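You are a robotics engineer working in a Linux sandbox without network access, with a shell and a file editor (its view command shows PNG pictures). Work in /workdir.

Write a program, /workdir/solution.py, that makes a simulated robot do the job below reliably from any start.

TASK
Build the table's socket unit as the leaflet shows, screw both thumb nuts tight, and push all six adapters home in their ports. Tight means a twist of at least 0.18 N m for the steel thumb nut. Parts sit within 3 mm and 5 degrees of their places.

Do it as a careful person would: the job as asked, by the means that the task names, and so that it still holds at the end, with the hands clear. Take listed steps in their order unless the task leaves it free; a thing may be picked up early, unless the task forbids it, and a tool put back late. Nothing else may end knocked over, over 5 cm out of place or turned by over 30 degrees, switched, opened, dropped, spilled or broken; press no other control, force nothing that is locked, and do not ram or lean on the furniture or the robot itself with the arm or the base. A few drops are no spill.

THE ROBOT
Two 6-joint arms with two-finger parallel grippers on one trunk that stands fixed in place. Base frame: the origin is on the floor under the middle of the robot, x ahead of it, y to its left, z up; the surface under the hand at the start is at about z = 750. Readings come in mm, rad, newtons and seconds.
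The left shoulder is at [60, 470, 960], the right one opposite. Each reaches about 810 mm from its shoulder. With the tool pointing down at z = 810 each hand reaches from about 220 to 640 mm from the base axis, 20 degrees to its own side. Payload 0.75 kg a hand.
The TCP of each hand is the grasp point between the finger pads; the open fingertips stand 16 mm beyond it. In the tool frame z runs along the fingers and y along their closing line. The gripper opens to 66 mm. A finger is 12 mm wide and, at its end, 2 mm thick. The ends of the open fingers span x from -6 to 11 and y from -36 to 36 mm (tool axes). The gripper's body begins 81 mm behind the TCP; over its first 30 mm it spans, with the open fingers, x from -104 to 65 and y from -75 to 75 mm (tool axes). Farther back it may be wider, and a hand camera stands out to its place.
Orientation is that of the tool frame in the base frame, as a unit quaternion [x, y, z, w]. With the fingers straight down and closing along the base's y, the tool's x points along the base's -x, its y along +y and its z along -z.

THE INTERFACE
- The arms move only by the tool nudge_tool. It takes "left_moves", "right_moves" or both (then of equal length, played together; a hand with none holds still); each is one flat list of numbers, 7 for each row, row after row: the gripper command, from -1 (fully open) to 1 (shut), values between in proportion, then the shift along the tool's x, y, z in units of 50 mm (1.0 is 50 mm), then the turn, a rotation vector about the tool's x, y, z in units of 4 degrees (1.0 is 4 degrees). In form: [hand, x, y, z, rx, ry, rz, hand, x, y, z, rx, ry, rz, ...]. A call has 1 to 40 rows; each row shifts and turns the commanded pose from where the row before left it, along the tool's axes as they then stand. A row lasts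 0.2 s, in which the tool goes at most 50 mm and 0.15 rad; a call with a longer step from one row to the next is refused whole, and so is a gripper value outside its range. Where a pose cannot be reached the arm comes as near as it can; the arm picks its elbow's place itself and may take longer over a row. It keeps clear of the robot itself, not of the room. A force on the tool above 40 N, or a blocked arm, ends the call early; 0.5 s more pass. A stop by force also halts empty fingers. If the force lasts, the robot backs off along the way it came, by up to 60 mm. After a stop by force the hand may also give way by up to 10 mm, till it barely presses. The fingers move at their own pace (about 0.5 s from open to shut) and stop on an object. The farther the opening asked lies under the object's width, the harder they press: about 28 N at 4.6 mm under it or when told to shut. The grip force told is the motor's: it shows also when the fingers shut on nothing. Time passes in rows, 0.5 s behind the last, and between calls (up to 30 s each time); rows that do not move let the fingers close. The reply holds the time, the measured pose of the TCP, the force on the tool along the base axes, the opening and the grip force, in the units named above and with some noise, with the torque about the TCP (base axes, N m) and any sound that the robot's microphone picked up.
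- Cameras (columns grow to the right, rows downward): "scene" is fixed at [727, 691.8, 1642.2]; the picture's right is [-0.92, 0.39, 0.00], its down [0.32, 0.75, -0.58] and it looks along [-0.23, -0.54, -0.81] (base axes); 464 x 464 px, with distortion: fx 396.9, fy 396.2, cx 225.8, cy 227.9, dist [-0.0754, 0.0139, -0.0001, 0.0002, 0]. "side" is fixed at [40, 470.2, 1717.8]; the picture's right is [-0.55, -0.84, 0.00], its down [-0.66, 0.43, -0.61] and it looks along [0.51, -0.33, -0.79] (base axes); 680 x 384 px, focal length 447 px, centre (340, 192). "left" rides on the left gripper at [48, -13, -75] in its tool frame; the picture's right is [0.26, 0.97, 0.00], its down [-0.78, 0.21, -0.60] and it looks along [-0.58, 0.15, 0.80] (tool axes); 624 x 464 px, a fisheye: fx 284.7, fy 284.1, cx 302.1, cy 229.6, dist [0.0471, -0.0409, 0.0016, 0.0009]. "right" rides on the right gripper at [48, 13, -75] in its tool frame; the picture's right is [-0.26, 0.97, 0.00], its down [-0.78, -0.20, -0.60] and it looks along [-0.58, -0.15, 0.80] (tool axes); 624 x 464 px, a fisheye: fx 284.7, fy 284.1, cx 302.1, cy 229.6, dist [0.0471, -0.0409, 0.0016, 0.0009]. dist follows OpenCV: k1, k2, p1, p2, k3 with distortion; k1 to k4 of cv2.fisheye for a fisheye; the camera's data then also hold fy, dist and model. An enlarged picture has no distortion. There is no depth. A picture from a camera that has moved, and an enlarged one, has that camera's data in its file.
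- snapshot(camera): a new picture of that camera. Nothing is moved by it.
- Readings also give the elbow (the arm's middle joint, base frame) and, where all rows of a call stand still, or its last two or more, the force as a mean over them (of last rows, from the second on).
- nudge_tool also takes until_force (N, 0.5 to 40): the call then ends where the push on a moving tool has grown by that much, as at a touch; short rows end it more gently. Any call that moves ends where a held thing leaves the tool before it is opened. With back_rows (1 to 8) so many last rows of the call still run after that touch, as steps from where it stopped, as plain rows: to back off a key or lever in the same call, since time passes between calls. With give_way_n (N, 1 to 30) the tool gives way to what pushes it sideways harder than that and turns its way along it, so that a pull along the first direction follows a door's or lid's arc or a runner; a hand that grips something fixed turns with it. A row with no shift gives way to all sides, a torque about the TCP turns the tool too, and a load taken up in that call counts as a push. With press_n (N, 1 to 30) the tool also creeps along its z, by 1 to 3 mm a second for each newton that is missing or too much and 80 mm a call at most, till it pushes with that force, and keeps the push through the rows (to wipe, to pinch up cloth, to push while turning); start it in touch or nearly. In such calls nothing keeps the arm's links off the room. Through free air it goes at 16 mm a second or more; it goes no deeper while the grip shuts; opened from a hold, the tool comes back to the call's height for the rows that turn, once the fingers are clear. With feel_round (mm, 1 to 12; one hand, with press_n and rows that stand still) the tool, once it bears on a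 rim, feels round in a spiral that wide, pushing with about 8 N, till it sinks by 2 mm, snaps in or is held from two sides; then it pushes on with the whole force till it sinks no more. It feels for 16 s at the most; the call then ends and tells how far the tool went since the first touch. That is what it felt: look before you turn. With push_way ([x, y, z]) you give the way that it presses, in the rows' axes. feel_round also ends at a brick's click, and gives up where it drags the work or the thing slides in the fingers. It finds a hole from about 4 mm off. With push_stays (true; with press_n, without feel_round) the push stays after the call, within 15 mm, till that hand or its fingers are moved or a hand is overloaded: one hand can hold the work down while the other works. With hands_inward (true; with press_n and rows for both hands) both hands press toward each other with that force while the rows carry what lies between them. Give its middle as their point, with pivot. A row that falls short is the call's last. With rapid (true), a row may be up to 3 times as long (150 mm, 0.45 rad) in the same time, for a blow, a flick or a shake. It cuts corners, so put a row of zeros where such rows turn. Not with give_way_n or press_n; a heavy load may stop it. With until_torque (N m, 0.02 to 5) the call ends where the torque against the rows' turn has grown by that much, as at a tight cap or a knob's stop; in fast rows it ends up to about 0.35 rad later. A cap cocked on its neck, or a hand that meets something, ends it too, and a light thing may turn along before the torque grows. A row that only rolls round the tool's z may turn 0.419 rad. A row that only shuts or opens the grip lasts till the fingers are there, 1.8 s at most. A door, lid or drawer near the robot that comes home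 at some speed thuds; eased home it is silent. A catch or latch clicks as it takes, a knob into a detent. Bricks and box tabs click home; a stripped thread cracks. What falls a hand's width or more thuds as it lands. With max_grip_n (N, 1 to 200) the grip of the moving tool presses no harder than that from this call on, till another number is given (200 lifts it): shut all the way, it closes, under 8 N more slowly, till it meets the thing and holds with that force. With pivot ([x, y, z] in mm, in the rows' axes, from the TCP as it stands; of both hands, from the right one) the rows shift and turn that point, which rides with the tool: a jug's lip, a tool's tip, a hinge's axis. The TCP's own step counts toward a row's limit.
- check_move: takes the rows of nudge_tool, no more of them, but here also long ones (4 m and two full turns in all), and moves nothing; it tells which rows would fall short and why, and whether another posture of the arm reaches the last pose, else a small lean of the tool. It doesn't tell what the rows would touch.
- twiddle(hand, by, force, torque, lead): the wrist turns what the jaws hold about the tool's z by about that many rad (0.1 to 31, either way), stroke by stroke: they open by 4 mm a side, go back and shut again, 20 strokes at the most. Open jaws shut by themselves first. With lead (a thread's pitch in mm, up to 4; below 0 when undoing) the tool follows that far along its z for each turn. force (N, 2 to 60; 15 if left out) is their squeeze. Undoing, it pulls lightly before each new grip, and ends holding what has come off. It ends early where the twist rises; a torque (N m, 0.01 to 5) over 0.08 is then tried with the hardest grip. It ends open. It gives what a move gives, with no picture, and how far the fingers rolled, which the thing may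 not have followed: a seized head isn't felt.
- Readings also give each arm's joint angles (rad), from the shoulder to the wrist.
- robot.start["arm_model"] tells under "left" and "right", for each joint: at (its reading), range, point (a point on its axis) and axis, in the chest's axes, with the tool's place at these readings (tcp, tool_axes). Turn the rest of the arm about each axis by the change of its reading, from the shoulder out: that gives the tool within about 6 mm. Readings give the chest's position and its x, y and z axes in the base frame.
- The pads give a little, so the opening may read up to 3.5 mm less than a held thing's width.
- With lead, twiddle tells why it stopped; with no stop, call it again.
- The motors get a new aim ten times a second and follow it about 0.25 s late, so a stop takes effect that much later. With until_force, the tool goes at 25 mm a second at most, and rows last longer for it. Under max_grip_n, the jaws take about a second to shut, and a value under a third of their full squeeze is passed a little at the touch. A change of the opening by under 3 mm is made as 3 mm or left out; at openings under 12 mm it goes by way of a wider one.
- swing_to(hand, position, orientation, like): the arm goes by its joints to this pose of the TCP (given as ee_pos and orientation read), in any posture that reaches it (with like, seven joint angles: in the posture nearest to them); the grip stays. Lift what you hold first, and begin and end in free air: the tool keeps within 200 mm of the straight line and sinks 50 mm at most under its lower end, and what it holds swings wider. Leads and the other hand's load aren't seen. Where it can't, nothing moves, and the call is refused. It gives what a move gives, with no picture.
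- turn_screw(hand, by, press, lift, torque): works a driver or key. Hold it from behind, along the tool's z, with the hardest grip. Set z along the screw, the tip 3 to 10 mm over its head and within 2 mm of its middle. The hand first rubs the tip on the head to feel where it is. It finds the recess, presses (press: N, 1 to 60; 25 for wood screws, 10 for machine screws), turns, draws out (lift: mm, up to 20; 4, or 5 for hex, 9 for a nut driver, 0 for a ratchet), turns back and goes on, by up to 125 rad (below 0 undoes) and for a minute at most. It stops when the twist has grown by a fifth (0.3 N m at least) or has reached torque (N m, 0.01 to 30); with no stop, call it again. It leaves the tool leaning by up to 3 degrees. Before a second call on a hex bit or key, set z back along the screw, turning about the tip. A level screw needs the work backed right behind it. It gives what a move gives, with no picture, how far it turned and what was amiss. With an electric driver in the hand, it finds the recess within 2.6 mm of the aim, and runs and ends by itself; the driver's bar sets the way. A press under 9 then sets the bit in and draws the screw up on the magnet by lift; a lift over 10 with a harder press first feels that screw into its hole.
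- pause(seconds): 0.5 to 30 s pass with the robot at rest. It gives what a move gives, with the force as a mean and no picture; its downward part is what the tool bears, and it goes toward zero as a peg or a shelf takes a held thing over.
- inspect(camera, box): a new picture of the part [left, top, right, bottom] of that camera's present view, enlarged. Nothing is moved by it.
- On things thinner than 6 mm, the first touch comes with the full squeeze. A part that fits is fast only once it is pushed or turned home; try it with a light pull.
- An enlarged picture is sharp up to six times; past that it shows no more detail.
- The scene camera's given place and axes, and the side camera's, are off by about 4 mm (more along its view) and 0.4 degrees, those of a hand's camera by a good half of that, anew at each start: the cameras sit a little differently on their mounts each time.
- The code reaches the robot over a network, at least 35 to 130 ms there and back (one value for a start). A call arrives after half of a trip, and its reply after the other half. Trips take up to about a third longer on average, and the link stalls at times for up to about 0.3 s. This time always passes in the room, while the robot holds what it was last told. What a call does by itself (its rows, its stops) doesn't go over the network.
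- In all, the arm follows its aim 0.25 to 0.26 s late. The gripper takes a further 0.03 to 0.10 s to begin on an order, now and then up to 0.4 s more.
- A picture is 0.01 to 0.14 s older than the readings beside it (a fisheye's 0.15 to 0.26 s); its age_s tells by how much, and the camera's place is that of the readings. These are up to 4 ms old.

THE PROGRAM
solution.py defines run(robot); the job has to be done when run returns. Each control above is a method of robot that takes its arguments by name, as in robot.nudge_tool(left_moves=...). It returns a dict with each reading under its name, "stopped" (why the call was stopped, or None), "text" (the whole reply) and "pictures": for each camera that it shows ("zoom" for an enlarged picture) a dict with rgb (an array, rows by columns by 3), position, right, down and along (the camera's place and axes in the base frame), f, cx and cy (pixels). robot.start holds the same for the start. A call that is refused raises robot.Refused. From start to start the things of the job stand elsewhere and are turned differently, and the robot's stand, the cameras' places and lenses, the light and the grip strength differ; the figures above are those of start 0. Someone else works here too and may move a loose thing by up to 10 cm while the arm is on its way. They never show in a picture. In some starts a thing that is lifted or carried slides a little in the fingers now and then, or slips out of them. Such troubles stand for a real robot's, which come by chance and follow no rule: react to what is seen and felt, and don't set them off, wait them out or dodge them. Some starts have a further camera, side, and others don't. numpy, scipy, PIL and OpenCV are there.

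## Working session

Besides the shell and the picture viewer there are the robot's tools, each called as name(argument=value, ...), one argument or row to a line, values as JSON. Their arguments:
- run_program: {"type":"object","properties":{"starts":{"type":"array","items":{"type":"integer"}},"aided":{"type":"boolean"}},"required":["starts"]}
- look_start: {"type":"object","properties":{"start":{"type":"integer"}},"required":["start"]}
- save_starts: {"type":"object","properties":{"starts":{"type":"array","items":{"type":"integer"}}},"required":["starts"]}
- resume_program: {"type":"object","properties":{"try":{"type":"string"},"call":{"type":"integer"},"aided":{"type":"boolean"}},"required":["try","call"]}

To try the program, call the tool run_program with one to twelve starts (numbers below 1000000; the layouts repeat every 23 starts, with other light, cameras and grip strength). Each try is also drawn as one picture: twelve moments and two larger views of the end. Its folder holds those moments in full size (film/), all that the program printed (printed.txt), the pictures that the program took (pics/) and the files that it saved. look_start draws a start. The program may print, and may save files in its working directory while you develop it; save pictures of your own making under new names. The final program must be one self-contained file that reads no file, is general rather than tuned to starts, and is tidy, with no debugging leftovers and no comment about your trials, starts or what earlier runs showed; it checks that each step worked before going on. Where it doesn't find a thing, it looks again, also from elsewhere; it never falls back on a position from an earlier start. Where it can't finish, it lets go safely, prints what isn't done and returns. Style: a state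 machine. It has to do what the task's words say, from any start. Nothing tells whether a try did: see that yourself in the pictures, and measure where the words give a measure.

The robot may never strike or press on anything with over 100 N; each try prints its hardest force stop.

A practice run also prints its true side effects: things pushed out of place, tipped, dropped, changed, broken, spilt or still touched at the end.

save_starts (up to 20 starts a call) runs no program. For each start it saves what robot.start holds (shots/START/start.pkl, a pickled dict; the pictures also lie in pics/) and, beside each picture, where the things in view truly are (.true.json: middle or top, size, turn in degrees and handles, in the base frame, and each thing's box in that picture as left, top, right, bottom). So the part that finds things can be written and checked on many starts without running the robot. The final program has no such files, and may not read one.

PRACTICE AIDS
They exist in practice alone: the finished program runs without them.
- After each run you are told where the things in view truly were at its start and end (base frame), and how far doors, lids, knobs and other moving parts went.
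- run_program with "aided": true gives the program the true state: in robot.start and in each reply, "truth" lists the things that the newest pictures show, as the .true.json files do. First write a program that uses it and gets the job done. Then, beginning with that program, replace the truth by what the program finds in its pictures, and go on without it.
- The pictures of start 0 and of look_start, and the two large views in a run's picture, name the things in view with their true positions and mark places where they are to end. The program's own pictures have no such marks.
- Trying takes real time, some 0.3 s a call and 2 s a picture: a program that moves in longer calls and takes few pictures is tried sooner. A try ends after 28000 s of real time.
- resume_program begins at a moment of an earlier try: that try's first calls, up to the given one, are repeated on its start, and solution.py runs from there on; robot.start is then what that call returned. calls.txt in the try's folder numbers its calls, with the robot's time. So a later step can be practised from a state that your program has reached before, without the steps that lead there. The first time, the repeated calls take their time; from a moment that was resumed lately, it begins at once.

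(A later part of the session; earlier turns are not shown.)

```bash
cd /workdir/dev; python3 lg.py 026_start81 780 1400 -shut | cut -c1-110 | head -120
```

```text
== 026_start81
781.4 stroke 8 err [-0.2 -0.9 -0.7] lag -0.2 Mz 0.0 w 24.1 F [-8 -9 4]
789 stroke 8 err [1.5 -0.6 -0.1] lag 0.4 Mz 0.0 w 24.3 F [-15 -17 1]
797.1 stroke 8 err [0.3 -0.6 -1.3] lag 0 Mz 0.0 w 24.3 F [-14 -16 -1]
804.9 stroke 8 err [-0.2 -0.9 -1] lag -0.2 Mz -0.0 w 24.3 F [5 4 5]
812.7 stroke 8 err [1.4 -0.6 2.1] lag 0.3 Mz 0.0 w 24.3 F [-17 -17 3]
820.5 stroke 8 err [1.4 -0.6 1.6] lag -0.2 Mz 0.0 w 24.3 F [-17 -18 4]
828.6 stroke 8 err [1.6 -0.6 -0.7] lag -0.2 Mz 0.0 w 24.3 F [-16 -18 2]
836.4 stroke 8 err [1.1 -1 -0.2] lag 0.1 Mz 0.0 w 24.3 F [-14 -15 1]
844.2 stroke 8 err [0.6 -0.7 -1.2] lag -0.3 Mz 0.0 w 24.3 F [-15 -17 2]
851.9 stroke 8 err [0.8 -0.8 -1.2] lag 0 Mz 0.0 w 24.3 F [-15 -15 -1]
859.7 stroke 8 err [0.8 -0.9 0.6] lag -0.3 Mz 0.0 w 24.3 F [-16 -17 3]
868 stroke 8 err [-0.3 -1 -3.3] lag 0 Mz 0.0 w 24.1 F [-18 -19 0]
875.8 stroke 8 err [0.7 -0.6 0.2] lag -0.1 Mz 0.0 w 24.3 F [-4 -5 7]
883.1 ! nudge_tool stop: the torque grew by the amount asked; the commanded pose is now the measured one
883.1 stroke 8 err [1.5 -1.3 0.2] lag 39.6 Mz -0.0 w 24.3 F [-9 -8 -2]
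889.2 stroke 1 err [-0.1 0.7 2.2] lag 0.7 Mz 0.1 w 24.7 F [8 6 17]
890.4 stroke 1 err [0.1 0.7 1.8] lag 0.7 Mz 0.1 w 24.9 F [11 8 16]
891.6 stroke 1 err [-0.1 0.4 -0.3] lag 0.4 Mz 0.0 w 24.9 F [4 4 14]
892.8 stroke 1 err [0 0.1 -0.6] lag 0.8 Mz 0.1 w 24.9 F [8 7 14]
894 stroke 1 err [0 0.2 -1.2] lag 0.4 Mz -0.0 w 24.7 F [13 11 14]
895.2 stroke 1 err [-0.2 0 -1.7] lag 0.1 Mz 0.0 w 24.5 F [12 10 13]
896.4 stroke 1 err [-0.4 -0.3 -2.4] lag 0 Mz -0.0 w 24.3 F [6 4 13]
897.6 stroke 1 err [-0.5 -0.5 -2.8] lag 0.2 Mz -0.0 w 24.3 F [3 2 11]
899 stroke 1 err [-0.5 -0.6 -3] lag 0.7 Mz 0.0 w 24.3 F [12 11 13]
900.1 stroke 1 err [-0.3 -0.3 -3.3] lag 0.9 Mz 0.2 w 24.3 F [12 10 14]
901.3 stroke 1 err [-0.2 -0.5 -3.5] lag 1.6 Mz 0.2 w 24.3 F [12 10 13]
902.5 stroke 1 err [-0.3 -0.4 -3.8] lag 1.9 Mz 0.2 w 24.3 F [10 9 13]
903.7 stroke 1 err [-0.3 -0.5 -3.9] lag 2 Mz 0.2 w 24.3 F [11 8 12]
904.9 stroke 1 err [-0.2 -0.5 -3.9] lag 2.2 Mz 0.3 w 24.3 F [10 8 12]
906.1 stroke 1 err [-0.6 -0.8 -4] lag 1.5 Mz 0.2 w 24.5 F [10 8 12]
911.7 ! nudge_tool stop: the torque grew by the amount asked; the commanded pose is now the measured one
911.7 stroke 8 err [0.7 -2.1 -2] lag 55.4 Mz -0.1 w 24.9 F [-17 -14 -4]
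917.7 stroke 1 err [-0.8 0.2 -1.1] lag 1.2 Mz 0.1 w 24.5 F [7 5 16]
918.9 stroke 1 err [-0.8 0.6 -2.4] lag 1 Mz 0.1 w 24.9 F [12 10 15]
920.1 stroke 1 err [-0.4 0.5 -2.9] lag 1.1 Mz 0.1 w 24.9 F [13 11 14]
921.2 stroke 1 err [-0.7 0.1 -3.8] lag 0.9 Mz 0.1 w 24.9 F [14 12 13]
922.4 stroke 1 err [-0.5 0 -4.3] lag 0.8 Mz 0.1 w 24.9 F [14 12 13]
923.6 stroke 1 err [-0.5 -0.2 -4.8] lag 0.7 Mz 0.1 w 24.9 F [14 12 13]
924.8 stroke 1 err [-0.8 -0.2 -5.5] lag 0.3 Mz 0.0 w 24.7 F [3 2 10]
926 stroke 1 err [-0.8 -0.4 -5.7] lag 0.5 Mz 0.0 w 24.5 F [-2 -2 10]
927.2 stroke 1 err [-0.8 -0.4 -6.3] lag 0.3 Mz 0.0 w 24.3 F [14 12 12]
928.4 stroke 1 err [-0.8 -0.3 -6.8] lag 0 Mz 0.0 w 24.3 F [14 12 12]
929.6 stroke 1 err [-0.9 -0.7 -7.2] lag 0.4 Mz 0.1 w 24.3 F [11 9 11]
930.8 stroke 1 err [-1.1 -0.8 -7.3] lag 1 Mz 0.1 w 24.3 F [5 5 10]
932 stroke 1 err [-1.1 -0.9 -7.6] lag 1.5 Mz 0.1 w 24.3 F [14 13 11]
933.2 stroke 1 err [-1.1 -1 -7.7] lag 1.6 Mz 0.2 w 24.3 F [6 4 11]
934.4 stroke 1 err [-1.2 -0.9 -7.7] lag 1.8 Mz 0.2 w 24.3 F [5 4 10]
941 ! nudge_tool stop: the torque grew by the amount asked; the commanded pose is now the measured one
941 stroke 8 err [1.3 -0.7 -5.6] lag 33.5 Mz -0.2 w 24.5 F [-4 -3 -1]
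947.6 stroke 1 err [-0.4 0.9 -0.3] lag 1.5 Mz 0.2 w 24.3 F [11 9 15]
948.8 stroke 1 err [-0.4 0.7 -1.7] lag 1.3 Mz 0.2 w 24.5 F [12 10 15]
950 stroke 1 err [-0.4 0.5 -1.9] lag 1.5 Mz 0.2 w 24.7 F [0 -1 12]
951.1 stroke 1 err [0.1 0.5 -2.5] lag 1.3 Mz 0.2 w 24.9 F [15 12 13]
952.3 stroke 1 err [-0.3 0.6 -3.2] lag 1 Mz 0.2 w 24.9 F [15 13 13]
953.5 stroke 1 err [-0.3 0.4 -3.7] lag 0.9 Mz 0.1 w 24.9 F [15 12 12]
954.7 stroke 1 err [-0.3 0.1 -4.4] lag 0.6 Mz 0.1 w 24.9 F [13 11 11]
955.9 stroke 1 err [-0.4 -0.2 -4.6] lag 0.6 Mz 0.0 w 24.9 F [-2 -2 9]
957.1 stroke 1 err [-0.6 -0.5 -4.9] lag 0.2 Mz 0.0 w 24.7 F [0 -1 9]
958.3 stroke 1 err [-0.6 -0.6 -5.1] lag 0.2 Mz 0.0 w 24.5 F [9 8 11]
959.5 stroke 1 err [-0.6 -0.8 -5.4] lag 0.2 Mz -0.0 w 24.5 F [9 8 11]
960.6 stroke 1 err [-0.5 -0.6 -5.9] lag 0.5 Mz 0.0 w 24.3 F [9 7 11]
961.8 stroke 1 err [-0.5 -0.7 -6] lag 1 Mz 0.1 w 24.3 F [6 5 10]
963 stroke 1 err [-0.5 -0.7 -6.3] lag 1.3 Mz 0.1 w 24.3 F [5 4 10]
964.2 stroke 1 err [-0.6 -0.7 -6.5] lag 1.5 Mz 0.2 w 24.3 F [4 3 10]
971 ! nudge_tool stop: the torque grew by the amount asked; the commanded pose is now the measured one
971 stroke 8 err [1.1 -1 -4] lag 28.3 Mz -0.0 w 24.5 F [-2 -1 -1]
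977.5 stroke 1 err [-0.3 0.4 1.5] lag 1.3 Mz 0.1 w 24.3 F [4 3 15]
978.7 stroke 1 err [-0.2 0.4 1.1] lag 1.9 Mz 0.3 w 24.5 F [4 2 16]
979.9 stroke 1 err [-0.2 0.4 -0.3] lag 1.3 Mz 0.2 w 24.9 F [5 4 16]
981.1 stroke 1 err [-0.2 0.4 -1.4] lag 1.3 Mz 0.1 w 24.7 F [11 9 15]
982.3 stroke 1 err [-0.2 0.3 -1.8] lag 1.1 Mz 0.1 w 24.9 F [2 2 13]
983.5 stroke 1 err [0 0.2 -3] lag 0.9 Mz 0.1 w 24.9 F [12 11 15]
984.6 stroke 1 err [0.1 0.1 -4.1] lag 0.8 Mz 0.0 w 24.9 F [13 11 14]
985.8 stroke 1 err [0 -0.1 -5] lag 0.6 Mz 0.0 w 24.9 F [13 11 14]
987 stroke 1 err [-0.1 -0.2 -5.5] lag 0.3 Mz 0.0 w 24.7 F [13 11 13]
988.2 stroke 1 err [0 -0.5 -5.7] lag 0.5 Mz 0.0 w 24.7 F [14 13 12]
989.4 stroke 1 err [-0.2 -0.7 -6] lag 0.4 Mz -0.0 w 24.5 F [-4 -3 10]
990.6 stroke 1 err [-0.1 -0.7 -6.6] lag 0.2 Mz 0.0 w 24.3 F [12 12 13]
991.8 stroke 1 err [-0.3 -0.9 -6.7] lag 0.5 Mz 0.0 w 24.3 F [-6 -6 9]
993 stroke 1 err [-0.1 -0.8 -7.1] lag 1.1 Mz 0.1 w 24.3 F [13 12 13]
994.2 stroke 1 err [-0.5 -0.9 -7.4] lag 1.2 Mz 0.1 w 24.3 F [8 6 11]
999.8 ! nudge_tool stop: the torque grew by the amount asked; the commanded pose is now the measured one
999.8 stroke 8 err [1.1 -2.9 -2.1] lag 58.2 Mz -0.0 w 24.5 F [-17 -15 -4]
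1005.5 stroke 1 err [-0.6 -0.4 -1.8] lag 1.3 Mz 0.1 w 24.3 F [10 8 16]
1006.7 stroke 1 err [-0.7 -0.5 -2.6] lag 1.5 Mz 0.2 w 24.3 F [10 8 16]
1007.9 stroke 1 err [-0.3 -0.4 -3.4] lag 1.5 Mz 0.3 w 24.5 F [10 8 15]
1009.1 stroke 1 err [-0.3 -0.3 -3.8] lag 1.7 Mz 0.2 w 24.7 F [11 9 14]
1010.3 stroke 1 err [-0.3 -0.2 -4.6] lag 1 Mz 0.1 w 24.9 F [5 4 13]
1011.5 stroke 1 err [-0.3 -0.4 -4.8] lag 1.6 Mz 0.2 w 24.9 F [5 3 12]
1012.7 stroke 1 err [-0.3 -0.2 -5.9] lag 1 Mz 0.1 w 24.9 F [7 6 12]
1013.9 stroke 1 err [-0.2 -0.4 -6.2] lag 0.8 Mz 0.1 w 24.9 F [6 5 12]
1015 stroke 1 err [-0.5 -0.7 -6.8] lag 0.5 Mz 0.0 w 24.9 F [14 12 12]
1016.2 stroke 1 err [-0.5 -0.8 -7.1] lag 0.7 Mz 0.0 w 24.7 F [8 7 11]
1017.4 stroke 1 err [-0.4 -0.9 -7.5] lag 0.2 Mz 0.0 w 24.5 F [8 7 11]
1018.6 stroke 1 err [-0.5 -1 -7.9] lag -0.1 Mz -0.0 w 24.3 F [7 6 11]
1019.8 stroke 1 err [-0.5 -1.1 -8] lag 0.5 Mz 0.0 w 24.3 F [6 5 11]
1021 stroke 1 err [-0.5 -1.2 -8.3] lag 0.4 Mz 0.0 w 24.3 F [9 8 11]
1022.2 stroke 1 err [-0.6 -1.2 -8.3] lag 0.5 Mz 0.0 w 24.3 F [3 2 10]
1027.8 ! nudge_tool stop: the torque grew by the amount asked; the commanded pose is now the measured one
1027.8 stroke 8 err [0.9 -2.2 -1.9] lag 56.9 Mz -0.1 w 24.3 F [-17 -15 -5]
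1033.5 stroke 1 err [-0.1 -0.4 -2] lag 0.9 Mz 0.0 w 24.3 F [5 4 15]
1034.7 stroke 1 err [0 -0.3 -2.3] lag 1.5 Mz 0.2 w 24.3 F [11 9 16]
1035.9 stroke 1 err [-0.2 -0.2 -2.7] lag 1.7 Mz 0.2 w 24.3 F [5 4 14]
1037.1 stroke 1 err [-0.1 -0.1 -3.1] lag 2 Mz 0.3 w 24.5 F [11 9 15]
1038.3 stroke 1 err [0 0.1 -3.7] lag 1.5 Mz 0.2 w 24.5 F [12 10 15]
1039.5 stroke 1 err [0.2 0.1 -4.6] lag 1.2 Mz 0.1 w 24.7 F [11 9 13]
1040.7 stroke 1 err [0.2 0.1 -5.2] lag 1.1 Mz 0.2 w 24.9 F [15 13 12]
1041.9 stroke 1 err [0 -0.4 -5.4] lag 1.1 Mz 0.1 w 24.9 F [3 2 11]
1043 stroke 1 err [0.2 -0.2 -6.3] lag 0.5 Mz 0.1 w 24.9 F [14 11 12]
1044.2 stroke 1 err [0.1 -0.4 -6.5] lag 0.7 Mz 0.1 w 24.9 F [-1 -2 9]
1045.4 stroke 1 err [0 -0.6 -7.3] lag 0.3 Mz 0.0 w 24.7 F [14 13 11]
1046.6 stroke 1 err [0 -0.8 -7.5] lag 0.4 Mz 0.0 w 24.5 F [6 6 10]
1047.8 stroke 1 err [0 -1 -7.7] lag 0.4 Mz 0.0 w 24.5 F [5 5 9]
1049 stroke 1 err [-0.3 -1.1 -7.4] lag 0.3 Mz -0.0 w 24.3 F [4 4 10]
1050.2 stroke 1 err [-0.2 -1.2 -7.8] lag 0.3 Mz 0.0 w 24.3 F [13 12 11]
1055.9 ! nudge_tool stop: the torque grew by the amount asked; the commanded pose is now the measured one
1055.9 stroke 8 err [1.2 -2.1 -2.1] lag 56.6 Mz -0.1 w 24.3 F [-17 -14 -4]
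1061.6 stroke 1 err [-0.2 0.6 -0.2] lag 0.4 Mz -0.0 w 24.3 F [-9 -8 15]
1062.8 stroke 1 err [-0.1 0.6 -0.6] lag 1.4 Mz 0.1 w 24.3 F [-6 -5 14]
```

```bash
cd /workdir; ls runs/026_start81; ls runs/026_start81/ck | tr '\n' ' '; cat dev/hz.py | head -60
```

```text
calls.txt
ck
film
film.png
log.pkl
log.txt
pics
pics.pkl
printed.txt
solution.py
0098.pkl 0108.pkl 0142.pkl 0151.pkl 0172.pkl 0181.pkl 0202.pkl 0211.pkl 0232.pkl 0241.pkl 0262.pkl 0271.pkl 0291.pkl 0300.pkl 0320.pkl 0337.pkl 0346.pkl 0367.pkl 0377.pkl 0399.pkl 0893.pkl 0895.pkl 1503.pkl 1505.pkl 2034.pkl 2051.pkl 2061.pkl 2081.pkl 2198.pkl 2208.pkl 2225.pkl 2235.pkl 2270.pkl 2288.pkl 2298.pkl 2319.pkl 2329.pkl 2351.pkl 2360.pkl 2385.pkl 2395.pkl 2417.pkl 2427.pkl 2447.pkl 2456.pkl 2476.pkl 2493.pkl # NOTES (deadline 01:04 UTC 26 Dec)
06:40 rewrote 80_hands, 85_nuts (Fitter), 90_job (all states), confirm stage in survey. dev/crop.py cols RUN:i,j = close crop with overlay.
"""dev harness: logs calls, keeps truth, checkpoints"""
import sys,pickle,time,os,glob; sys.path.insert(0,'/workdir'); sys.path.insert(0,'/workdir/dev')
from sol import *
import sol
np.set_printoptions(suppress=True,linewidth=170,precision=2)
def fp(T): return f"{T[:3,3].round(1)} r{np.degrees(rotvec(T)).round(2)}"
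class Spy:
    def __init__(s,robot,n=0):
        s._r=robot; s.start=robot.start; s.Refused=robot.Refused; s.n=n; s.log=[]; s.truth={}; s.last=robot.start; s._note(robot.start)
    def _note(s,r):
        t=r.get('truth')
        if t:
            s.raw=t
            th=t['things'] if isinstance(t,dict) and 'things' in t else t
            if isinstance(th,dict): th=[x for v in th.values() for x in (v['things'] if isinstance(v,dict) else v)]
            s.things=th
    def __getattr__(s,name):
        if name.startswith('_') or name in('raw','things'): raise AttributeError(name)
        def f(**kw):
            s.n+=1; r=getattr(s._r,name)(**kw); s.last=r; s._note(r)
            s.log.append((s.n,name,kw,{k:v for k,v in r.items() if k!='pictures'})); return r
        return f
    def __getstate__(s): return {'n':s.n}
    def __setstate__(s,d): s.__dict__.update(d)
def checkpoint(spy,obj,tag=''):
    os.makedirs('ck',exist_ok=True); pickle.dump(obj,open(f'ck/{spy.n:04d}.pkl','wb')); print(f'[ck {spy.n} t={spy.last.get("time_s")} {tag}]')
def restore(robot,run,n):
    obj=pickle.load(open(f'/workdir/runs/{run}/ck/{n:04d}.pkl','rb')); return obj,Spy(robot,n)
def travel(rig,arm,goal,obst,balls=None,rest=1):
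    q=arm.joints_for(goal) if goal.shape==(4,4) else goal
    if not arm.aim_known: rig.sync(arm)
    st=route(arm,arm.joints,q,obst,hand_balls(arm.opening) if balls is None else balls)
    rig.follow(arm,[x for a,b in zip(st,st[1:]) for x in rig.sweep(arm,a,b)],rest)
def view(arm,target,dist,yaw,tilt,up=0.12):
    R=hand_pointing(rad(yaw),rad(tilt))@arm.mount; way=unit(R[:3,2]-up*R[:3,1])
    return frame(R[:3,:3],np.asarray(target)-dist*way)@inverse(arm.mount)
def zoombox(cx,cy,half): return [cx-half,cy-half,cx+half,cy+half]
import traceback,contextlib
HS=housing_shape()
def logged(fn):
    def run(robot):
        with open('log.txt','w',buffering=1) as f, contextlib.redirect_stdout(f):
            t=time.time(); G.clear()
            try: fn(robot)
            except Exception: traceback.print_exc(file=f); G['crash']=1
            finally:
                if 'spy' in G: pickle.dump(G['spy'].log,open('log.pkl','wb'))
                if 'pics' in G: pickle.dump(G['pics'],open('pics.pkl','wb'))
                print('real %.0f s'%(time.time()-t))
        if 'crash' in G: print('CRASH')
    return run
G={}
def keep(P,tag=''):
    "store a picture compactly"
    import copy; Q=copy.copy(P); Q.rgb=np.clip(P.rgb*P.table_colour,0,255).round().astype(np.uint8); Q.tag=tag; Q.__dict__.pop('hues',None); Q.arm=copy.copy(getattr(P,'arm',None)); Q.arm.camera=None; G.setdefault('pics',[]).append(Q)
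def loadpics(run):
    L=pickle.load(open(f'/workdir/runs/{run}/pics.pkl','rb'))
    for Q in L:
        if Q.rgb.ndim<3: Q.rgb=cv2.imdecode(Q.rgb,1)
    SH={p.name:p.shape for p in all_parts()}; SH['housing']=HS
```

```bash
cd /workdir/dev; python3 lg.py 026_start81 1290 2300 -shut -stroke\ 1\  | cut -c1-130 | head -70; python3 lg.py 026 +TIGHTEN +strokes +CHECK.*nut
```

```text
== 026_start81
1306.8 TROUBLE the right nut doesn't get tight
1306.8 [891] RECOVER right nut
1309.8 [893] CHECK right nut
1309.8 #142 housing [0.1 0 0] r[0 -0.0 -0.0]
1309.8 #143 right nut sup 0.80 n 105 moved [0.3 -0.1 -5.4] [-0.6 0.1 13.1] T[513 -44 801] y-38 t0
1309.8 [895] TIGHTEN right nut
1309.8 strokes right 11 tilt 15 z 818.4
1312.8 #144 housing [0 0.2 -0.1] r[0.0 -0.0 -0.0]
1319.6 ! nudge_tool stop: the torque grew by the amount asked; the commanded pose is now the measured one
1319.6 stroke 10 err [2.4 -1.5 -1.8] lag 56.5 Mz -0.0 w 24.3 F [-12 -10 -4]
1348.7 ! nudge_tool stop: the torque grew by the amount asked; the commanded pose is now the measured one
1348.7 stroke 10 err [1.5 -1.6 -3.4] lag 54.7 Mz -0.1 w 24.3 F [-16 -14 -3]
1377.3 ! nudge_tool stop: the torque grew by the amount asked; the commanded pose is now the measured one
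1377.3 stroke 10 err [1.2 -1.9 -0.6] lag 73.6 Mz -0.0 w 24.5 F [-17 -14 -4]
1405.3 ! nudge_tool stop: the torque grew by the amount asked; the commanded pose is now the measured one
1405.3 stroke 10 err [2 -2.5 -1.1] lag 74 Mz -0.0 w 24.5 F [-18 -15 -4]
1433.5 ! nudge_tool stop: the torque grew by the amount asked; the commanded pose is now the measured one
1433.5 stroke 10 err [1.5 -2.2 -2.1] lag 70.2 Mz -0.0 w 24.3 F [-17 -14 -4]
1462 ! nudge_tool stop: the torque grew by the amount asked; the commanded pose is now the measured one
1462 stroke 10 err [1.8 -2.2 -1.8] lag 70.6 Mz -0.1 w 24.3 F [-17 -14 -4]
1490.3 ! nudge_tool stop: the torque grew by the amount asked; the commanded pose is now the measured one
1490.3 stroke 10 err [2.1 -1.8 1.3] lag 70.2 Mz -0.0 w 24.3 F [-17 -15 -4]
1518.4 ! nudge_tool stop: the torque grew by the amount asked; the commanded pose is now the measured one
1518.4 stroke 10 err [1.7 -1.8 -1.2] lag 70.3 Mz -0.0 w 24.3 F [-17 -15 -4]
1546.7 ! nudge_tool stop: the torque grew by the amount asked; the commanded pose is now the measured one
1546.7 stroke 10 err [2.1 -1.3 -0.7] lag 68.9 Mz -0.0 w 24.3 F [-17 -15 -4]
1575.2 ! nudge_tool stop: the torque grew by the amount asked; the commanded pose is now the measured one
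1575.2 stroke 10 err [1.9 -2.6 -2.1] lag 68.8 Mz -0.1 w 24.3 F [-17 -13 -4]
1603.4 ! nudge_tool stop: the torque grew by the amount asked; the commanded pose is now the measured one
1603.4 stroke 10 err [1.3 -2.8 -2.9] lag 68.9 Mz -0.1 w 24.3 F [-17 -14 -3]
1631.6 ! nudge_tool stop: the torque grew by the amount asked; the commanded pose is now the measured one
1631.6 stroke 10 err [1.7 -2.1 -2] lag 68.1 Mz -0.0 w 24.3 F [-16 -14 -4]
1659.9 ! nudge_tool stop: the torque grew by the amount asked; the commanded pose is now the measured one
1659.9 stroke 10 err [1.8 -1.7 -1.1] lag 68.6 Mz -0.1 w 24.3 F [-16 -14 -4]
1688.4 ! nudge_tool stop: the torque grew by the amount asked; the commanded pose is now the measured one
1688.4 stroke 10 err [1.5 -2.7 -2.9] lag 69.1 Mz -0.1 w 24.3 F [-17 -14 -4]
1716.7 ! nudge_tool stop: the torque grew by the amount asked; the commanded pose is now the measured one
1716.7 stroke 10 err [1.1 -2.5 -2.5] lag 69.2 Mz -0.1 w 24.3 F [-18 -14 -4]
1744.9 ! nudge_tool stop: the torque grew by the amount asked; the commanded pose is now the measured one
1744.9 stroke 10 err [1.1 -2.2 -1.9] lag 68.7 Mz -0.1 w 24.3 F [-17 -16 -4]
1773.4 ! nudge_tool stop: the torque grew by the amount asked; the commanded pose is now the measured one
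1773.4 stroke 10 err [0.9 -2.3 -3.2] lag 68.8 Mz -0.1 w 24.3 F [-16 -13 -4]
1802 ! nudge_tool stop: the torque grew by the amount asked; the commanded pose is now the measured one
1802 stroke 10 err [1.6 -1.4 -0.6] lag 67.7 Mz -0.0 w 24.5 F [-16 -13 -4]
1830.3 ! nudge_tool stop: the torque grew by the amount asked; the commanded pose is now the measured one
1830.3 stroke 10 err [2.1 -1.7 -0.2] lag 68.6 Mz -0.1 w 24.3 F [-17 -14 -4]
1858.6 ! nudge_tool stop: the torque grew by the amount asked; the commanded pose is now the measured one
1858.6 stroke 10 err [1.9 -1.5 -1.5] lag 67.7 Mz -0.0 w 24.5 F [-16 -14 -3]
1887 ! nudge_tool stop: the torque grew by the amount asked; the commanded pose is now the measured one
1887 stroke 10 err [2.1 -2.1 -2.2] lag 68.9 Mz -0.1 w 24.3 F [-16 -13 -4]
1915.5 ! nudge_tool stop: the torque grew by the amount asked; the commanded pose is now the measured one
1915.5 stroke 10 err [1.7 -1.9 -2.8] lag 68.4 Mz -0.1 w 24.3 F [-17 -14 -4]
1943.7 ! nudge_tool stop: the torque grew by the amount asked; the commanded pose is now the measured one
1943.7 stroke 10 err [1.4 -2 -2] lag 67.7 Mz -0.0 w 24.3 F [-16 -13 -3]
1972 ! nudge_tool stop: the torque grew by the amount asked; the commanded pose is now the measured one
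1972 stroke 10 err [2.6 -2.3 -1.1] lag 67.8 Mz -0.0 w 24.3 F [-18 -15 -4]
2000.7 ! nudge_tool stop: the torque grew by the amount asked; the commanded pose is now the measured one
2000.7 stroke 10 err [2.1 -2 -2.4] lag 68.8 Mz -0.1 w 24.3 F [-18 -14 -4]
2029 ! nudge_tool stop: the torque grew by the amount asked; the commanded pose is now the measured one
2029 stroke 10 err [1.2 -3 -4.4] lag 68.3 Mz -0.1 w 24.3 F [-17 -13 -4]
2057.4 ! nudge_tool stop: the torque grew by the amount asked; the commanded pose is now the measured one
2057.4 stroke 10 err [1.3 -2.6 -3.2] lag 69 Mz -0.1 w 24.3 F [-16 -14 -3]
2059.2 TROUBLE the right nut doesn't get tight
2059.2 [1501] RECOVER right nut
2062.2 [1503] CHECK right nut
2062.2 #145 housing [0.1 0 0] r[0.0 -0.0 -0.0]
2062.2 #146 right nut sup 0.76 n 96 moved [-0.1 0.0 -5.7] [-0.6 0 -9.2] T[512 -46 801] y-58 t0
2062.2 [1505] TIGHTEN right nut
2062.2 strokes right 11 tilt 15 z 818.4
== 026_start81
587.1 [397] CHECK right nut
587.1 [399] TIGHTEN right nut
587.1 strokes right 9 tilt 15 z 818.4
1309.8 [893] CHECK right nut
1309.8 [895] TIGHTEN right nut
1309.8 strokes right 11 tilt 15 z 818.4
2062.2 [1503] CHECK right nut
2062.2 [1505] TIGHTEN right nut
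2062.2 strokes right 11 tilt 15 z 818.4
2713.5 [2032] CHECK right nut
2782.3 [2079] CHECK left nut
2782.3 [2081] TIGHTEN left nut
2782.3 strokes left 13 tilt 0 z 813.7
3062.3 [2196] CHECK left nut
== 026_start82
== 026_start83
== 026_start84
== 026_start85
942 [620] CHECK right nut
942 [622] TIGHTEN right nut
942 strokes right 13 tilt 0 z 813.6
1320.1 [790] CHECK right nut
1388 [839] CHECK left nut
1388 [841] TIGHTEN left nut
1388 strokes left 13 tilt 0 z 813.6
1913.3 [1172] CHECK left nut
== 026_start86
1136.3 [643] CHECK right nut
1136.3 [645] TIGHTEN right nut
1136.3 strokes right 13 tilt 0 z 813.5
1473.2 [804] CHECK right nut
1545.9 [851] CHECK left nut
1545.9 [853] TIGHTEN left nut
1545.9 strokes left 13 tilt 0 z 813.4
2078.7 [1184] CHECK left nut
2078.7 [1186] TIGHTEN left nut
2078.7 strokes left 13 tilt 0 z 813.4
2137.6 [1232] CHECK left nut
== 026_start87
== 026_start88
1052.6 [628] CHECK right nut
1052.6 [630] TIGHTEN right nut
1052.6 strokes right 13 tilt 0 z 813.6
1583 [961] CHECK right nut
== 026_start89
765.8 [472] CHECK right nut
765.8 [474] TIGHTEN right nut
765.8 strokes right 13 tilt 0 z 813.5
1184.7 [709] CHECK right nut
1237 [749] CHECK left nut
1237 [751] TIGHTEN left nut
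1237 strokes left 13 tilt 5 z 817.9
1771.1 [1084] CHECK left nut
== 026_start90
== 026_start91
```

```bash
cd /workdir/dev; python3 lg.py 026_start86 1136 1480 -shut | cut -c1-100 | awk 'NR<6 || NR>14' | head -75; cat ../src/70_bench.py
```

```text
== 026_start86
1136.3 [643] CHECK right nut
1136.3 #186 housing [0.1 -0.1 0.2] r[0 -0.0 0.0]
1136.3 #187 right nut sup 0.79 n 91 moved [-0.2 -0.6 -0.2] [-1.1 0.2 8.3] T[515 -142 807] y-26 t0
1136.3 [645] TIGHTEN right nut
1228.5 stroke 12 err [-0.3 -1 -0.3] lag 0.1 Mz 0.0 w 24.3 F [-9 -6 9]
1238.9 stroke 12 err [1.3 0.8 -1.5] lag 0.1 Mz 0.0 w 24.3 F [8 5 8]
1249.9 stroke 12 err [-0.6 0.1 -1.2] lag 0.1 Mz 0.0 w 24.3 F [8 5 10]
1260.2 stroke 12 err [-0.8 0 -3.3] lag 0.3 Mz 0.0 w 24.3 F [4 3 5]
1270.5 stroke 12 err [0 -0.1 1.2] lag 0.5 Mz 0.0 w 24.3 F [6 2 12]
1280.5 stroke 12 err [0.5 0.6 -1.4] lag 0.3 Mz 0.0 w 24.3 F [14 10 9]
1290.8 stroke 12 err [-0.7 -1 -0.9] lag 0.2 Mz 0.0 w 24.3 F [-1 -2 8]
1301.8 stroke 12 err [1.2 0.9 -1] lag 0.1 Mz 0.1 w 24.3 F [-1 -2 7]
1312.5 stroke 12 err [1.5 1.3 -0.4] lag 0.4 Mz 0.1 w 24.3 F [11 7 8]
1322.3 stroke 12 err [1.1 0.8 -3] lag 0.3 Mz 0.0 w 24.3 F [2 1 4]
1331.8 stroke 12 err [2.5 1.5 0.8] lag 0.1 Mz 0.0 w 24.3 F [-4 -4 4]
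1343.3 stroke 12 err [0.6 -0.4 -0.4] lag 0.1 Mz 0.0 w 24.3 F [-10 -7 4]
1354.7 stroke 12 err [-0.1 -0.8 -0.1] lag 0 Mz 0.0 w 23.9 F [-4 -2 9]
1364.6 stroke 12 err [0.4 0.7 -3.3] lag 0.1 Mz 0.0 w 24.3 F [8 4 5]
1374.8 stroke 12 err [0.4 0.7 0.1] lag 0.1 Mz 0.0 w 24.3 F [5 3 7]
1384.7 stroke 12 err [0.5 0.7 0] lag 0.3 Mz 0.0 w 24.3 F [-4 -4 5]
1395 stroke 12 err [0.1 0.7 -2.6] lag 0.6 Mz 0.0 w 24.3 F [7 4 3]
1402.6 ! nudge_tool stop: the torque grew by the amount asked; the commanded pose is now the measure
1402.6 stroke 12 err [-0.9 0.5 0.2] lag 74.8 Mz -0.1 w 24.3 F [3 4 2]
1408.9 stroke 1 err [-1.1 0.2 -1.1] lag 0.7 Mz 0.1 w 24.7 F [1 0 15]
1410 stroke 1 err [-1.2 0.1 -2] lag 0.4 Mz 0.1 w 24.7 F [-7 -5 14]
1411.2 stroke 1 err [-1.2 0.1 -2.4] lag 0.2 Mz 0.0 w 24.7 F [0 0 13]
1412.5 stroke 1 err [-0.8 0.1 -2.5] lag -0.1 Mz 0.0 w 24.3 F [-2 -2 12]
1413.7 stroke 1 err [-0.8 0.1 -2.8] lag 0.1 Mz 0.0 w 24.3 F [-3 -2 13]
1414.9 stroke 1 err [-0.8 0.1 -3] lag 0.6 Mz 0.1 w 24.3 F [2 1 13]
1416.1 stroke 1 err [-0.7 -0.1 -3.6] lag 0.8 Mz 0.1 w 24.3 F [11 7 14]
1417.3 stroke 1 err [-0.7 -0.3 -3.8] lag 1.7 Mz 0.2 w 24.3 F [3 2 12]
1418.5 stroke 1 err [-0.5 -0.4 -4] lag 2 Mz 0.3 w 24.3 F [0 -2 11]
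1419.7 stroke 1 err [-0.4 -0.5 -4] lag 2.4 Mz 0.3 w 24.3 F [5 2 12]
1420.9 stroke 1 err [-0.4 -0.9 -4.4] lag 2.4 Mz 0.3 w 24.3 F [13 8 12]
1422.2 stroke 1 err [-0.2 -1.1 -4.7] lag 0.6 Mz 0.1 w 24.3 F [12 7 13]
1423.4 stroke 1 err [-0.3 -1.1 -4.7] lag 0.7 Mz 0.1 w 24.3 F [11 7 12]
1424.6 stroke 1 err [-0.3 -1.1 -4.7] lag 0.8 Mz 0.1 w 24.3 F [11 7 13]
1425.8 stroke 1 err [-0.3 -1.2 -4.7] lag 0.9 Mz 0.2 w 24.3 F [11 7 13]
1431.5 ! nudge_tool stop: the torque grew by the amount asked; the commanded pose is now the measure
1431.5 stroke 12 err [2.2 -2.3 1] lag 87 Mz -0.0 w 24.3 F [4 4 0]
1437.3 stroke 1 err [0.1 0 -0.7] lag 2 Mz 0.3 w 24.3 F [4 2 15]
1438.7 stroke 1 err [0 0.2 -1.1] lag 2 Mz 0.3 w 24.7 F [-4 -4 13]
1439.9 stroke 1 err [-0.1 0.2 -1.9] lag 1.5 Mz 0.3 w 24.7 F [-5 -4 12]
1441.2 stroke 1 err [-0.1 0.2 -2.3] lag 1.6 Mz 0.3 w 24.7 F [-5 -4 12]
1442.4 stroke 1 err [-0.2 0.3 -2.7] lag 1.4 Mz 0.2 w 24.7 F [-6 -6 12]
1443.6 stroke 1 err [-0.2 0.3 -3] lag 1.3 Mz 0.2 w 25.1 F [5 2 12]
1444.8 stroke 1 err [-0.1 0.4 -3.5] lag 1 Mz 0.2 w 24.7 F [2 1 11]
1446 stroke 1 err [-0.1 0.5 -3.7] lag 0.7 Mz 0.2 w 24.7 F [4 2 11]
1447.2 stroke 1 err [-0.1 0.6 -4] lag 0.6 Mz 0.1 w 24.7 F [4 2 11]
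1448.4 stroke 1 err [-0.2 0.9 -4] lag 0.1 Mz 0.1 w 24.3 F [-1 -1 10]
1449.6 stroke 1 err [-0.2 1 -4.2] lag 0.4 Mz 0.1 w 24.3 F [2 1 10]
1450.8 stroke 1 err [-0.2 1 -4.4] lag 0.6 Mz 0.1 w 24.3 F [4 2 10]
1452 stroke 1 err [-0.1 1 -4.5] lag 0.8 Mz 0.1 w 24.3 F [4 2 10]
1453.2 stroke 1 err [-0.1 1 -4.7] lag 0.6 Mz 0.2 w 24.3 F [4 2 11]
1454.4 stroke 1 err [0 1.1 -4.7] lag 0.9 Mz 0.1 w 24.3 F [15 9 12]
1460.1 ! nudge_tool stop: the torque grew by the amount asked; the commanded pose is now the measure
1460.1 stroke 12 err [1.9 -1.9 -0.5] lag 86.1 Mz -0.1 w 24.3 F [5 4 2]
1466 stroke 1 err [-0.4 -0.3 -2] lag 1.3 Mz 0.2 w 24.3 F [3 1 14]
1467.2 stroke 1 err [-0.2 -0.5 -2.3] lag 1.6 Mz 0.3 w 24.3 F [12 6 14]
1468.3 stroke 1 err [-0.3 -0.8 -2.7] lag 2.2 Mz 0.4 w 24.3 F [14 8 13]
1473.2 [804] CHECK right nut
1473.2 #189 housing [0 0 0.2] r[0 0.0 -0.0]
1473.2 #190 right nut sup 0.81 n 82 moved [-0.5 1.1 -0.3] [-0.2 0.2 -0.9] T[515 -142 801] y-61 t0
1473.2 [806] TAKE left nut right w26 1H>0L to [320 0]
# ---------------------------------------------------------------- what stands on the table, and moving among it

PARKED = np.array([0.2, -0.3, 1.75, 0.0, 1.5, 0.3])
HOUSING_BOXES = [((-162.4, -44.8, 0), (162.4, 44.8, 3.5)), ((-153.5, -26.2, 0), (153.5, 26.2, RIM))] + [
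    ((x - half, -half, 0), (x + half, half, top))
    for x in (-STUD_X, STUD_X) for half, top in ((6.5, COLLAR_TOP), (3.0, STUD_TOP))]
HOUSING_CORNERS = box_corners((-162, -45, 0), (162, 45, RIM))
TRUNK = (np.eye(4), (-300, -330, TABLE_Z), (125, 330, 1300))
UNSURVEYED = (np.eye(4), (340, -600, TABLE_Z), (900, 600, TABLE_Z + 80))
LOW_THINGS = (np.eye(4), (200, -600, TABLE_Z), (900, 600, TABLE_Z + 38))
BACK_OF_TABLE = (np.eye(4), (660, -330, TABLE_Z), (900, 330, TABLE_Z + 350))
LEAFLET_BOXES = [(shift(y=150) @ turn(X, -rad(15)), (-195, 0, 0), (195, 20, 340)), (np.eye(4), (-195, 150, 0), (195, 345, 5))]


class Trouble(Exception):
    """A step didn't work out and has to be thought over."""


class Bench:
    """Knows where things are, and takes the hands and cameras to them."""

    def __init__(self, robot):
        self.rig = Rig(robot)
        self.arms, self.calibration = self.rig.arms, self.rig.calibration
        self.parts, self.trays = all_parts(), all_trays()
        self.housing_shape = housing_shape()
        self.fixtures = [BACK_OF_TABLE]
        self.surveyed = False

    @property
    def housing(self):
        return self.calibration.housing

    def part(self, colour, kind):
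        return next(part for part in self.parts if (part.colour, part.kind) == (colour, kind))

    def lying(self, *skip):
        held = [arm.load for arm in self.arms]
        return [part for part in self.parts if part.pose is not None and part not in skip and part not in held]

    def fixed_boxes(self):
        return self.fixtures + [TRUNK] + [(self.housing, *box) for box in HOUSING_BOXES if self.housing is not None]

    def known(self, *skip):
        return self.lying(*skip) + [tray for tray in self.trays if tray.pose is not None and tray not in skip]

    def obstacles(self, *skip, more=()):
        boxes = [box for thing in self.known(*skip) for box in thing.placed_boxes()]
        return Obstacles([*self.fixed_boxes(), *boxes, *more] + [UNSURVEYED] * (not self.surveyed))

    def solids(self, *skip):
        """What can hide a part from a camera."""
        return box_solids(self.fixed_boxes(), -0.4) + [planes for thing in self.known(*skip) for planes in thing.solids()]

    @staticmethod
    def hold(arm):
        """The pose of the held part in the tool's axes."""
        return arm.mount @ arm.load_in_view

    def balls(self, arm):
        balls = hand_balls(arm.opening)
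        if arm.load is not None:
            own = arm.load.balls
            balls = np.r_[balls, np.c_[apply(self.hold(arm), own[:, :3]), own[:, 3]]]
        return balls

    def travel(self, arm, goal, rest=1):
        """Takes a hand to a pose, or to joint angles, once the other hand is out of the way."""
        for other in self.arms:
            if other is not arm and np.abs(other.joints - PARKED).max() > 0.2:
                self.swing(other, PARKED, 0)
        self.swing(arm, arm.joints_for(goal) if goal.shape == (4, 4) else goal, rest)

    def swing(self, arm, joints, rest):
        """Goes high over the table where it can. A hand that is hemmed in rises first."""
        if np.isnan(joints).any():
            raise Blocked("a pose is out of reach")
        for _ in range(3):
            for obstacles in (self.obstacles(more=[LOW_THINGS]), self.obstacles()):
                stops = route(arm, arm.joints, joints, obstacles, self.balls(arm))
                if stops is not None:
                    self.rig.follow(arm, [q for a, b in zip(stops, stops[1:]) for q in self.rig.sweep(arm, a, b)], rest)
                    return
            self.rig.glide(arm, moved(arm.tool, (0, 0, 30)), 15)
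        raise Blocked("no clear way was found")

    def spots(self, part, aside=False):
        """Poses in which a part can be laid down on the bare table, to be taken anew or to be out of the way."""
        obstacles, hood = self.obstacles(part), part.kind == "hood"
        places = np.array([shift(x, y, TABLE_Z + 8) for x in range(270, 421, 25) for y in range(-300, 301, 25)])
        reach = balls_filling((-45, -175, -8), (45, 175, 8), 8) if hood else np.array([(0, 0, 0, part.radius + 12)])
        obstacles.table = False
        gaps = obstacles.gaps(places, reach, 30)
        wishes = [(330, 90), (330, -90)] if hood else [(310, 0), (310, 90), (310, -90), (310, 220), (310, -220)]
        if aside:
            wishes = [(300, 300), (300, -300)]
        costs = [np.linalg.norm(places[:, :2, 3] - wish, axis=1) - 4 * gaps + 1e4 * (gaps < 0) for wish in wishes]
        points = {tuple(places[cost.argmin(), :2, 3]) for cost in costs if cost.min() < 5e3}
        faces = [ON_FRONT, ON_BACK] if part.kind == "plug" else [UPRIGHT]
        if part.kind == "module" and part.pose is not None and part.pose[2, 2] < -0.5:
            faces += [ON_LEFT, ON_RIGHT]
        yaws = (-90, 90) if hood else (0,) if part.kind == "nut" else range(0, 360, 30)
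        return [part.resting(face, x, y, rad(yaw)) for face in faces for x, y in sorted(points) for yaw in yaws]

    def neighbours(self, part, reach):
        """The loose parts that lie within reach of a part, the nearest first."""
        own = Obstacles(part.placed_boxes(), table=False)
        gaps = {other: own.gaps(other.pose, other.balls, reach)[0] for other in self.lying(part) if other.in_housing is None}
        return sorted((other for other in gaps if gaps[other] < reach), key=gaps.get)

    def fit_housing(self, picture, solids=(), least=0.6):
        """Where the housing lies as this picture sees it; the calibration learns from that."""
        solids = [*solids, *(planes for part in self.lying() for planes in part.solids())]
        fit = fit_shape(picture, self.housing_shape, self.housing, picture.housing_doubt, solids)
        if fit.support < 0.88:
            afresh = self.fit_by_labels(picture, solids)
            if afresh.support > max(fit.support + 0.08, 0.8):
                fit = afresh
                if self.surveyed:
                    self.housing_may_have_slid(10.0, 30.0)
        if fit.support < least or fit.count < 40:
            return None
        seen = inverse(picture.pose) @ fit.pose
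        self.learn_housing(picture, fit)
        return picture.pose @ seen

    def fit_by_labels(self, picture, solids):
        fits = [fit_shape(picture, self.housing_shape, guess, spread(guess, (5, 5, 4), (8, 8, 25)), solids)
                for guess in label_rows(picture, TABLE_Z)]
        return max([NO_FIT] + [fit for fit in fits if fit.count > 150], key=lambda fit: fit.support)

    def housing_may_have_slid(self, degrees, mm):
        self.calibration.restart(self.housing, degrees, mm)

    def learn_housing(self, picture, fit):
        self.calibration.add(picture, fit)
        for part in self.parts:
            if part.in_housing is not None:
                part.pose = self.housing @ part.in_housing

    def fit_part(self, picture, part, poses, reach, degrees=(1.0, 1.0, 4.0), depth=3.0, most=3, fine=False):
        """The best fit of a part that lies within reach of one of the poses, which share their middle."""
        solids, middle = self.solids(part), apply(poses[0], part.middle)
        view = Overhead(picture, middle, 1.6 * part.radius + reach, part.radius / (80 if fine else 36), solids)
        fits = [NO_FIT._replace(pose=poses[0])]
        for _, pose in view.search(part.shape, poses, reach, most):
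            middle = apply(pose, part.middle)
            ray = np.r_[0, 0, 0, depth * unit(middle - picture.pose[:3, 3])]
            doubt = spread(shift(*middle), degrees, 0.03 * part.radius) + np.outer(ray, ray)
            fits.append(fit_shape(picture, part.shape, pose, doubt, solids, tries=16))
        return max(fits, key=lambda fit: fit.support)

    def look_again(self, arm, part, reach=14):
        """Fits a part near where it was, from where the hand is. Tells whether it is there."""
        corners = part.middle + (1 + reach / part.radius) * (part.corners - part.middle)
        picture = self.rig.picture(arm, apply(part.pose, corners))
        angles = (0, -2, 2) if part.kind == "hood" else (0, -10, 10)
        fit = self.fit_part(picture, part, [part.turned(part.pose, Z, rad(angle)) for angle in angles], reach)
        if fit.support > 0.5:
            part.pose = fit.pose
        return fit.support > 0.5

    def fit_load(self, picture, others=()):
        """Fits the held part, at first as if it had hardly moved in the fingers."""
        arm, best = picture.arm, None
        pads = picture.pose @ inverse(arm.mount) @ shift(z=PAD)
        for degrees, mm, handicap in (((0.7, 2.0, 0.7), (1.5, 0.8, 1.5), 0.0), ((3.0, 12.0, 3.0), (4.0, 1.0, 4.0), 0.08)):
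            for guess in (arm.load_in_view, *others):
                fit = fit_shape(picture, arm.load.shape, picture.pose @ guess, spread(pads, degrees, mm), self.solids(),
                                widest=90)
                if best is None or fit.support - handicap > best.support:
                    best = fit
            if best.support > 0.7:
                break
        if best.support > 0.45:
            arm.load_in_view = inverse(picture.pose) @ best.pose
        return best

    def load_solids(self, picture):
        return [planes_in(picture.pose @ picture.arm.load_in_view, planes) for planes in picture.arm.load.shape.solids]
```

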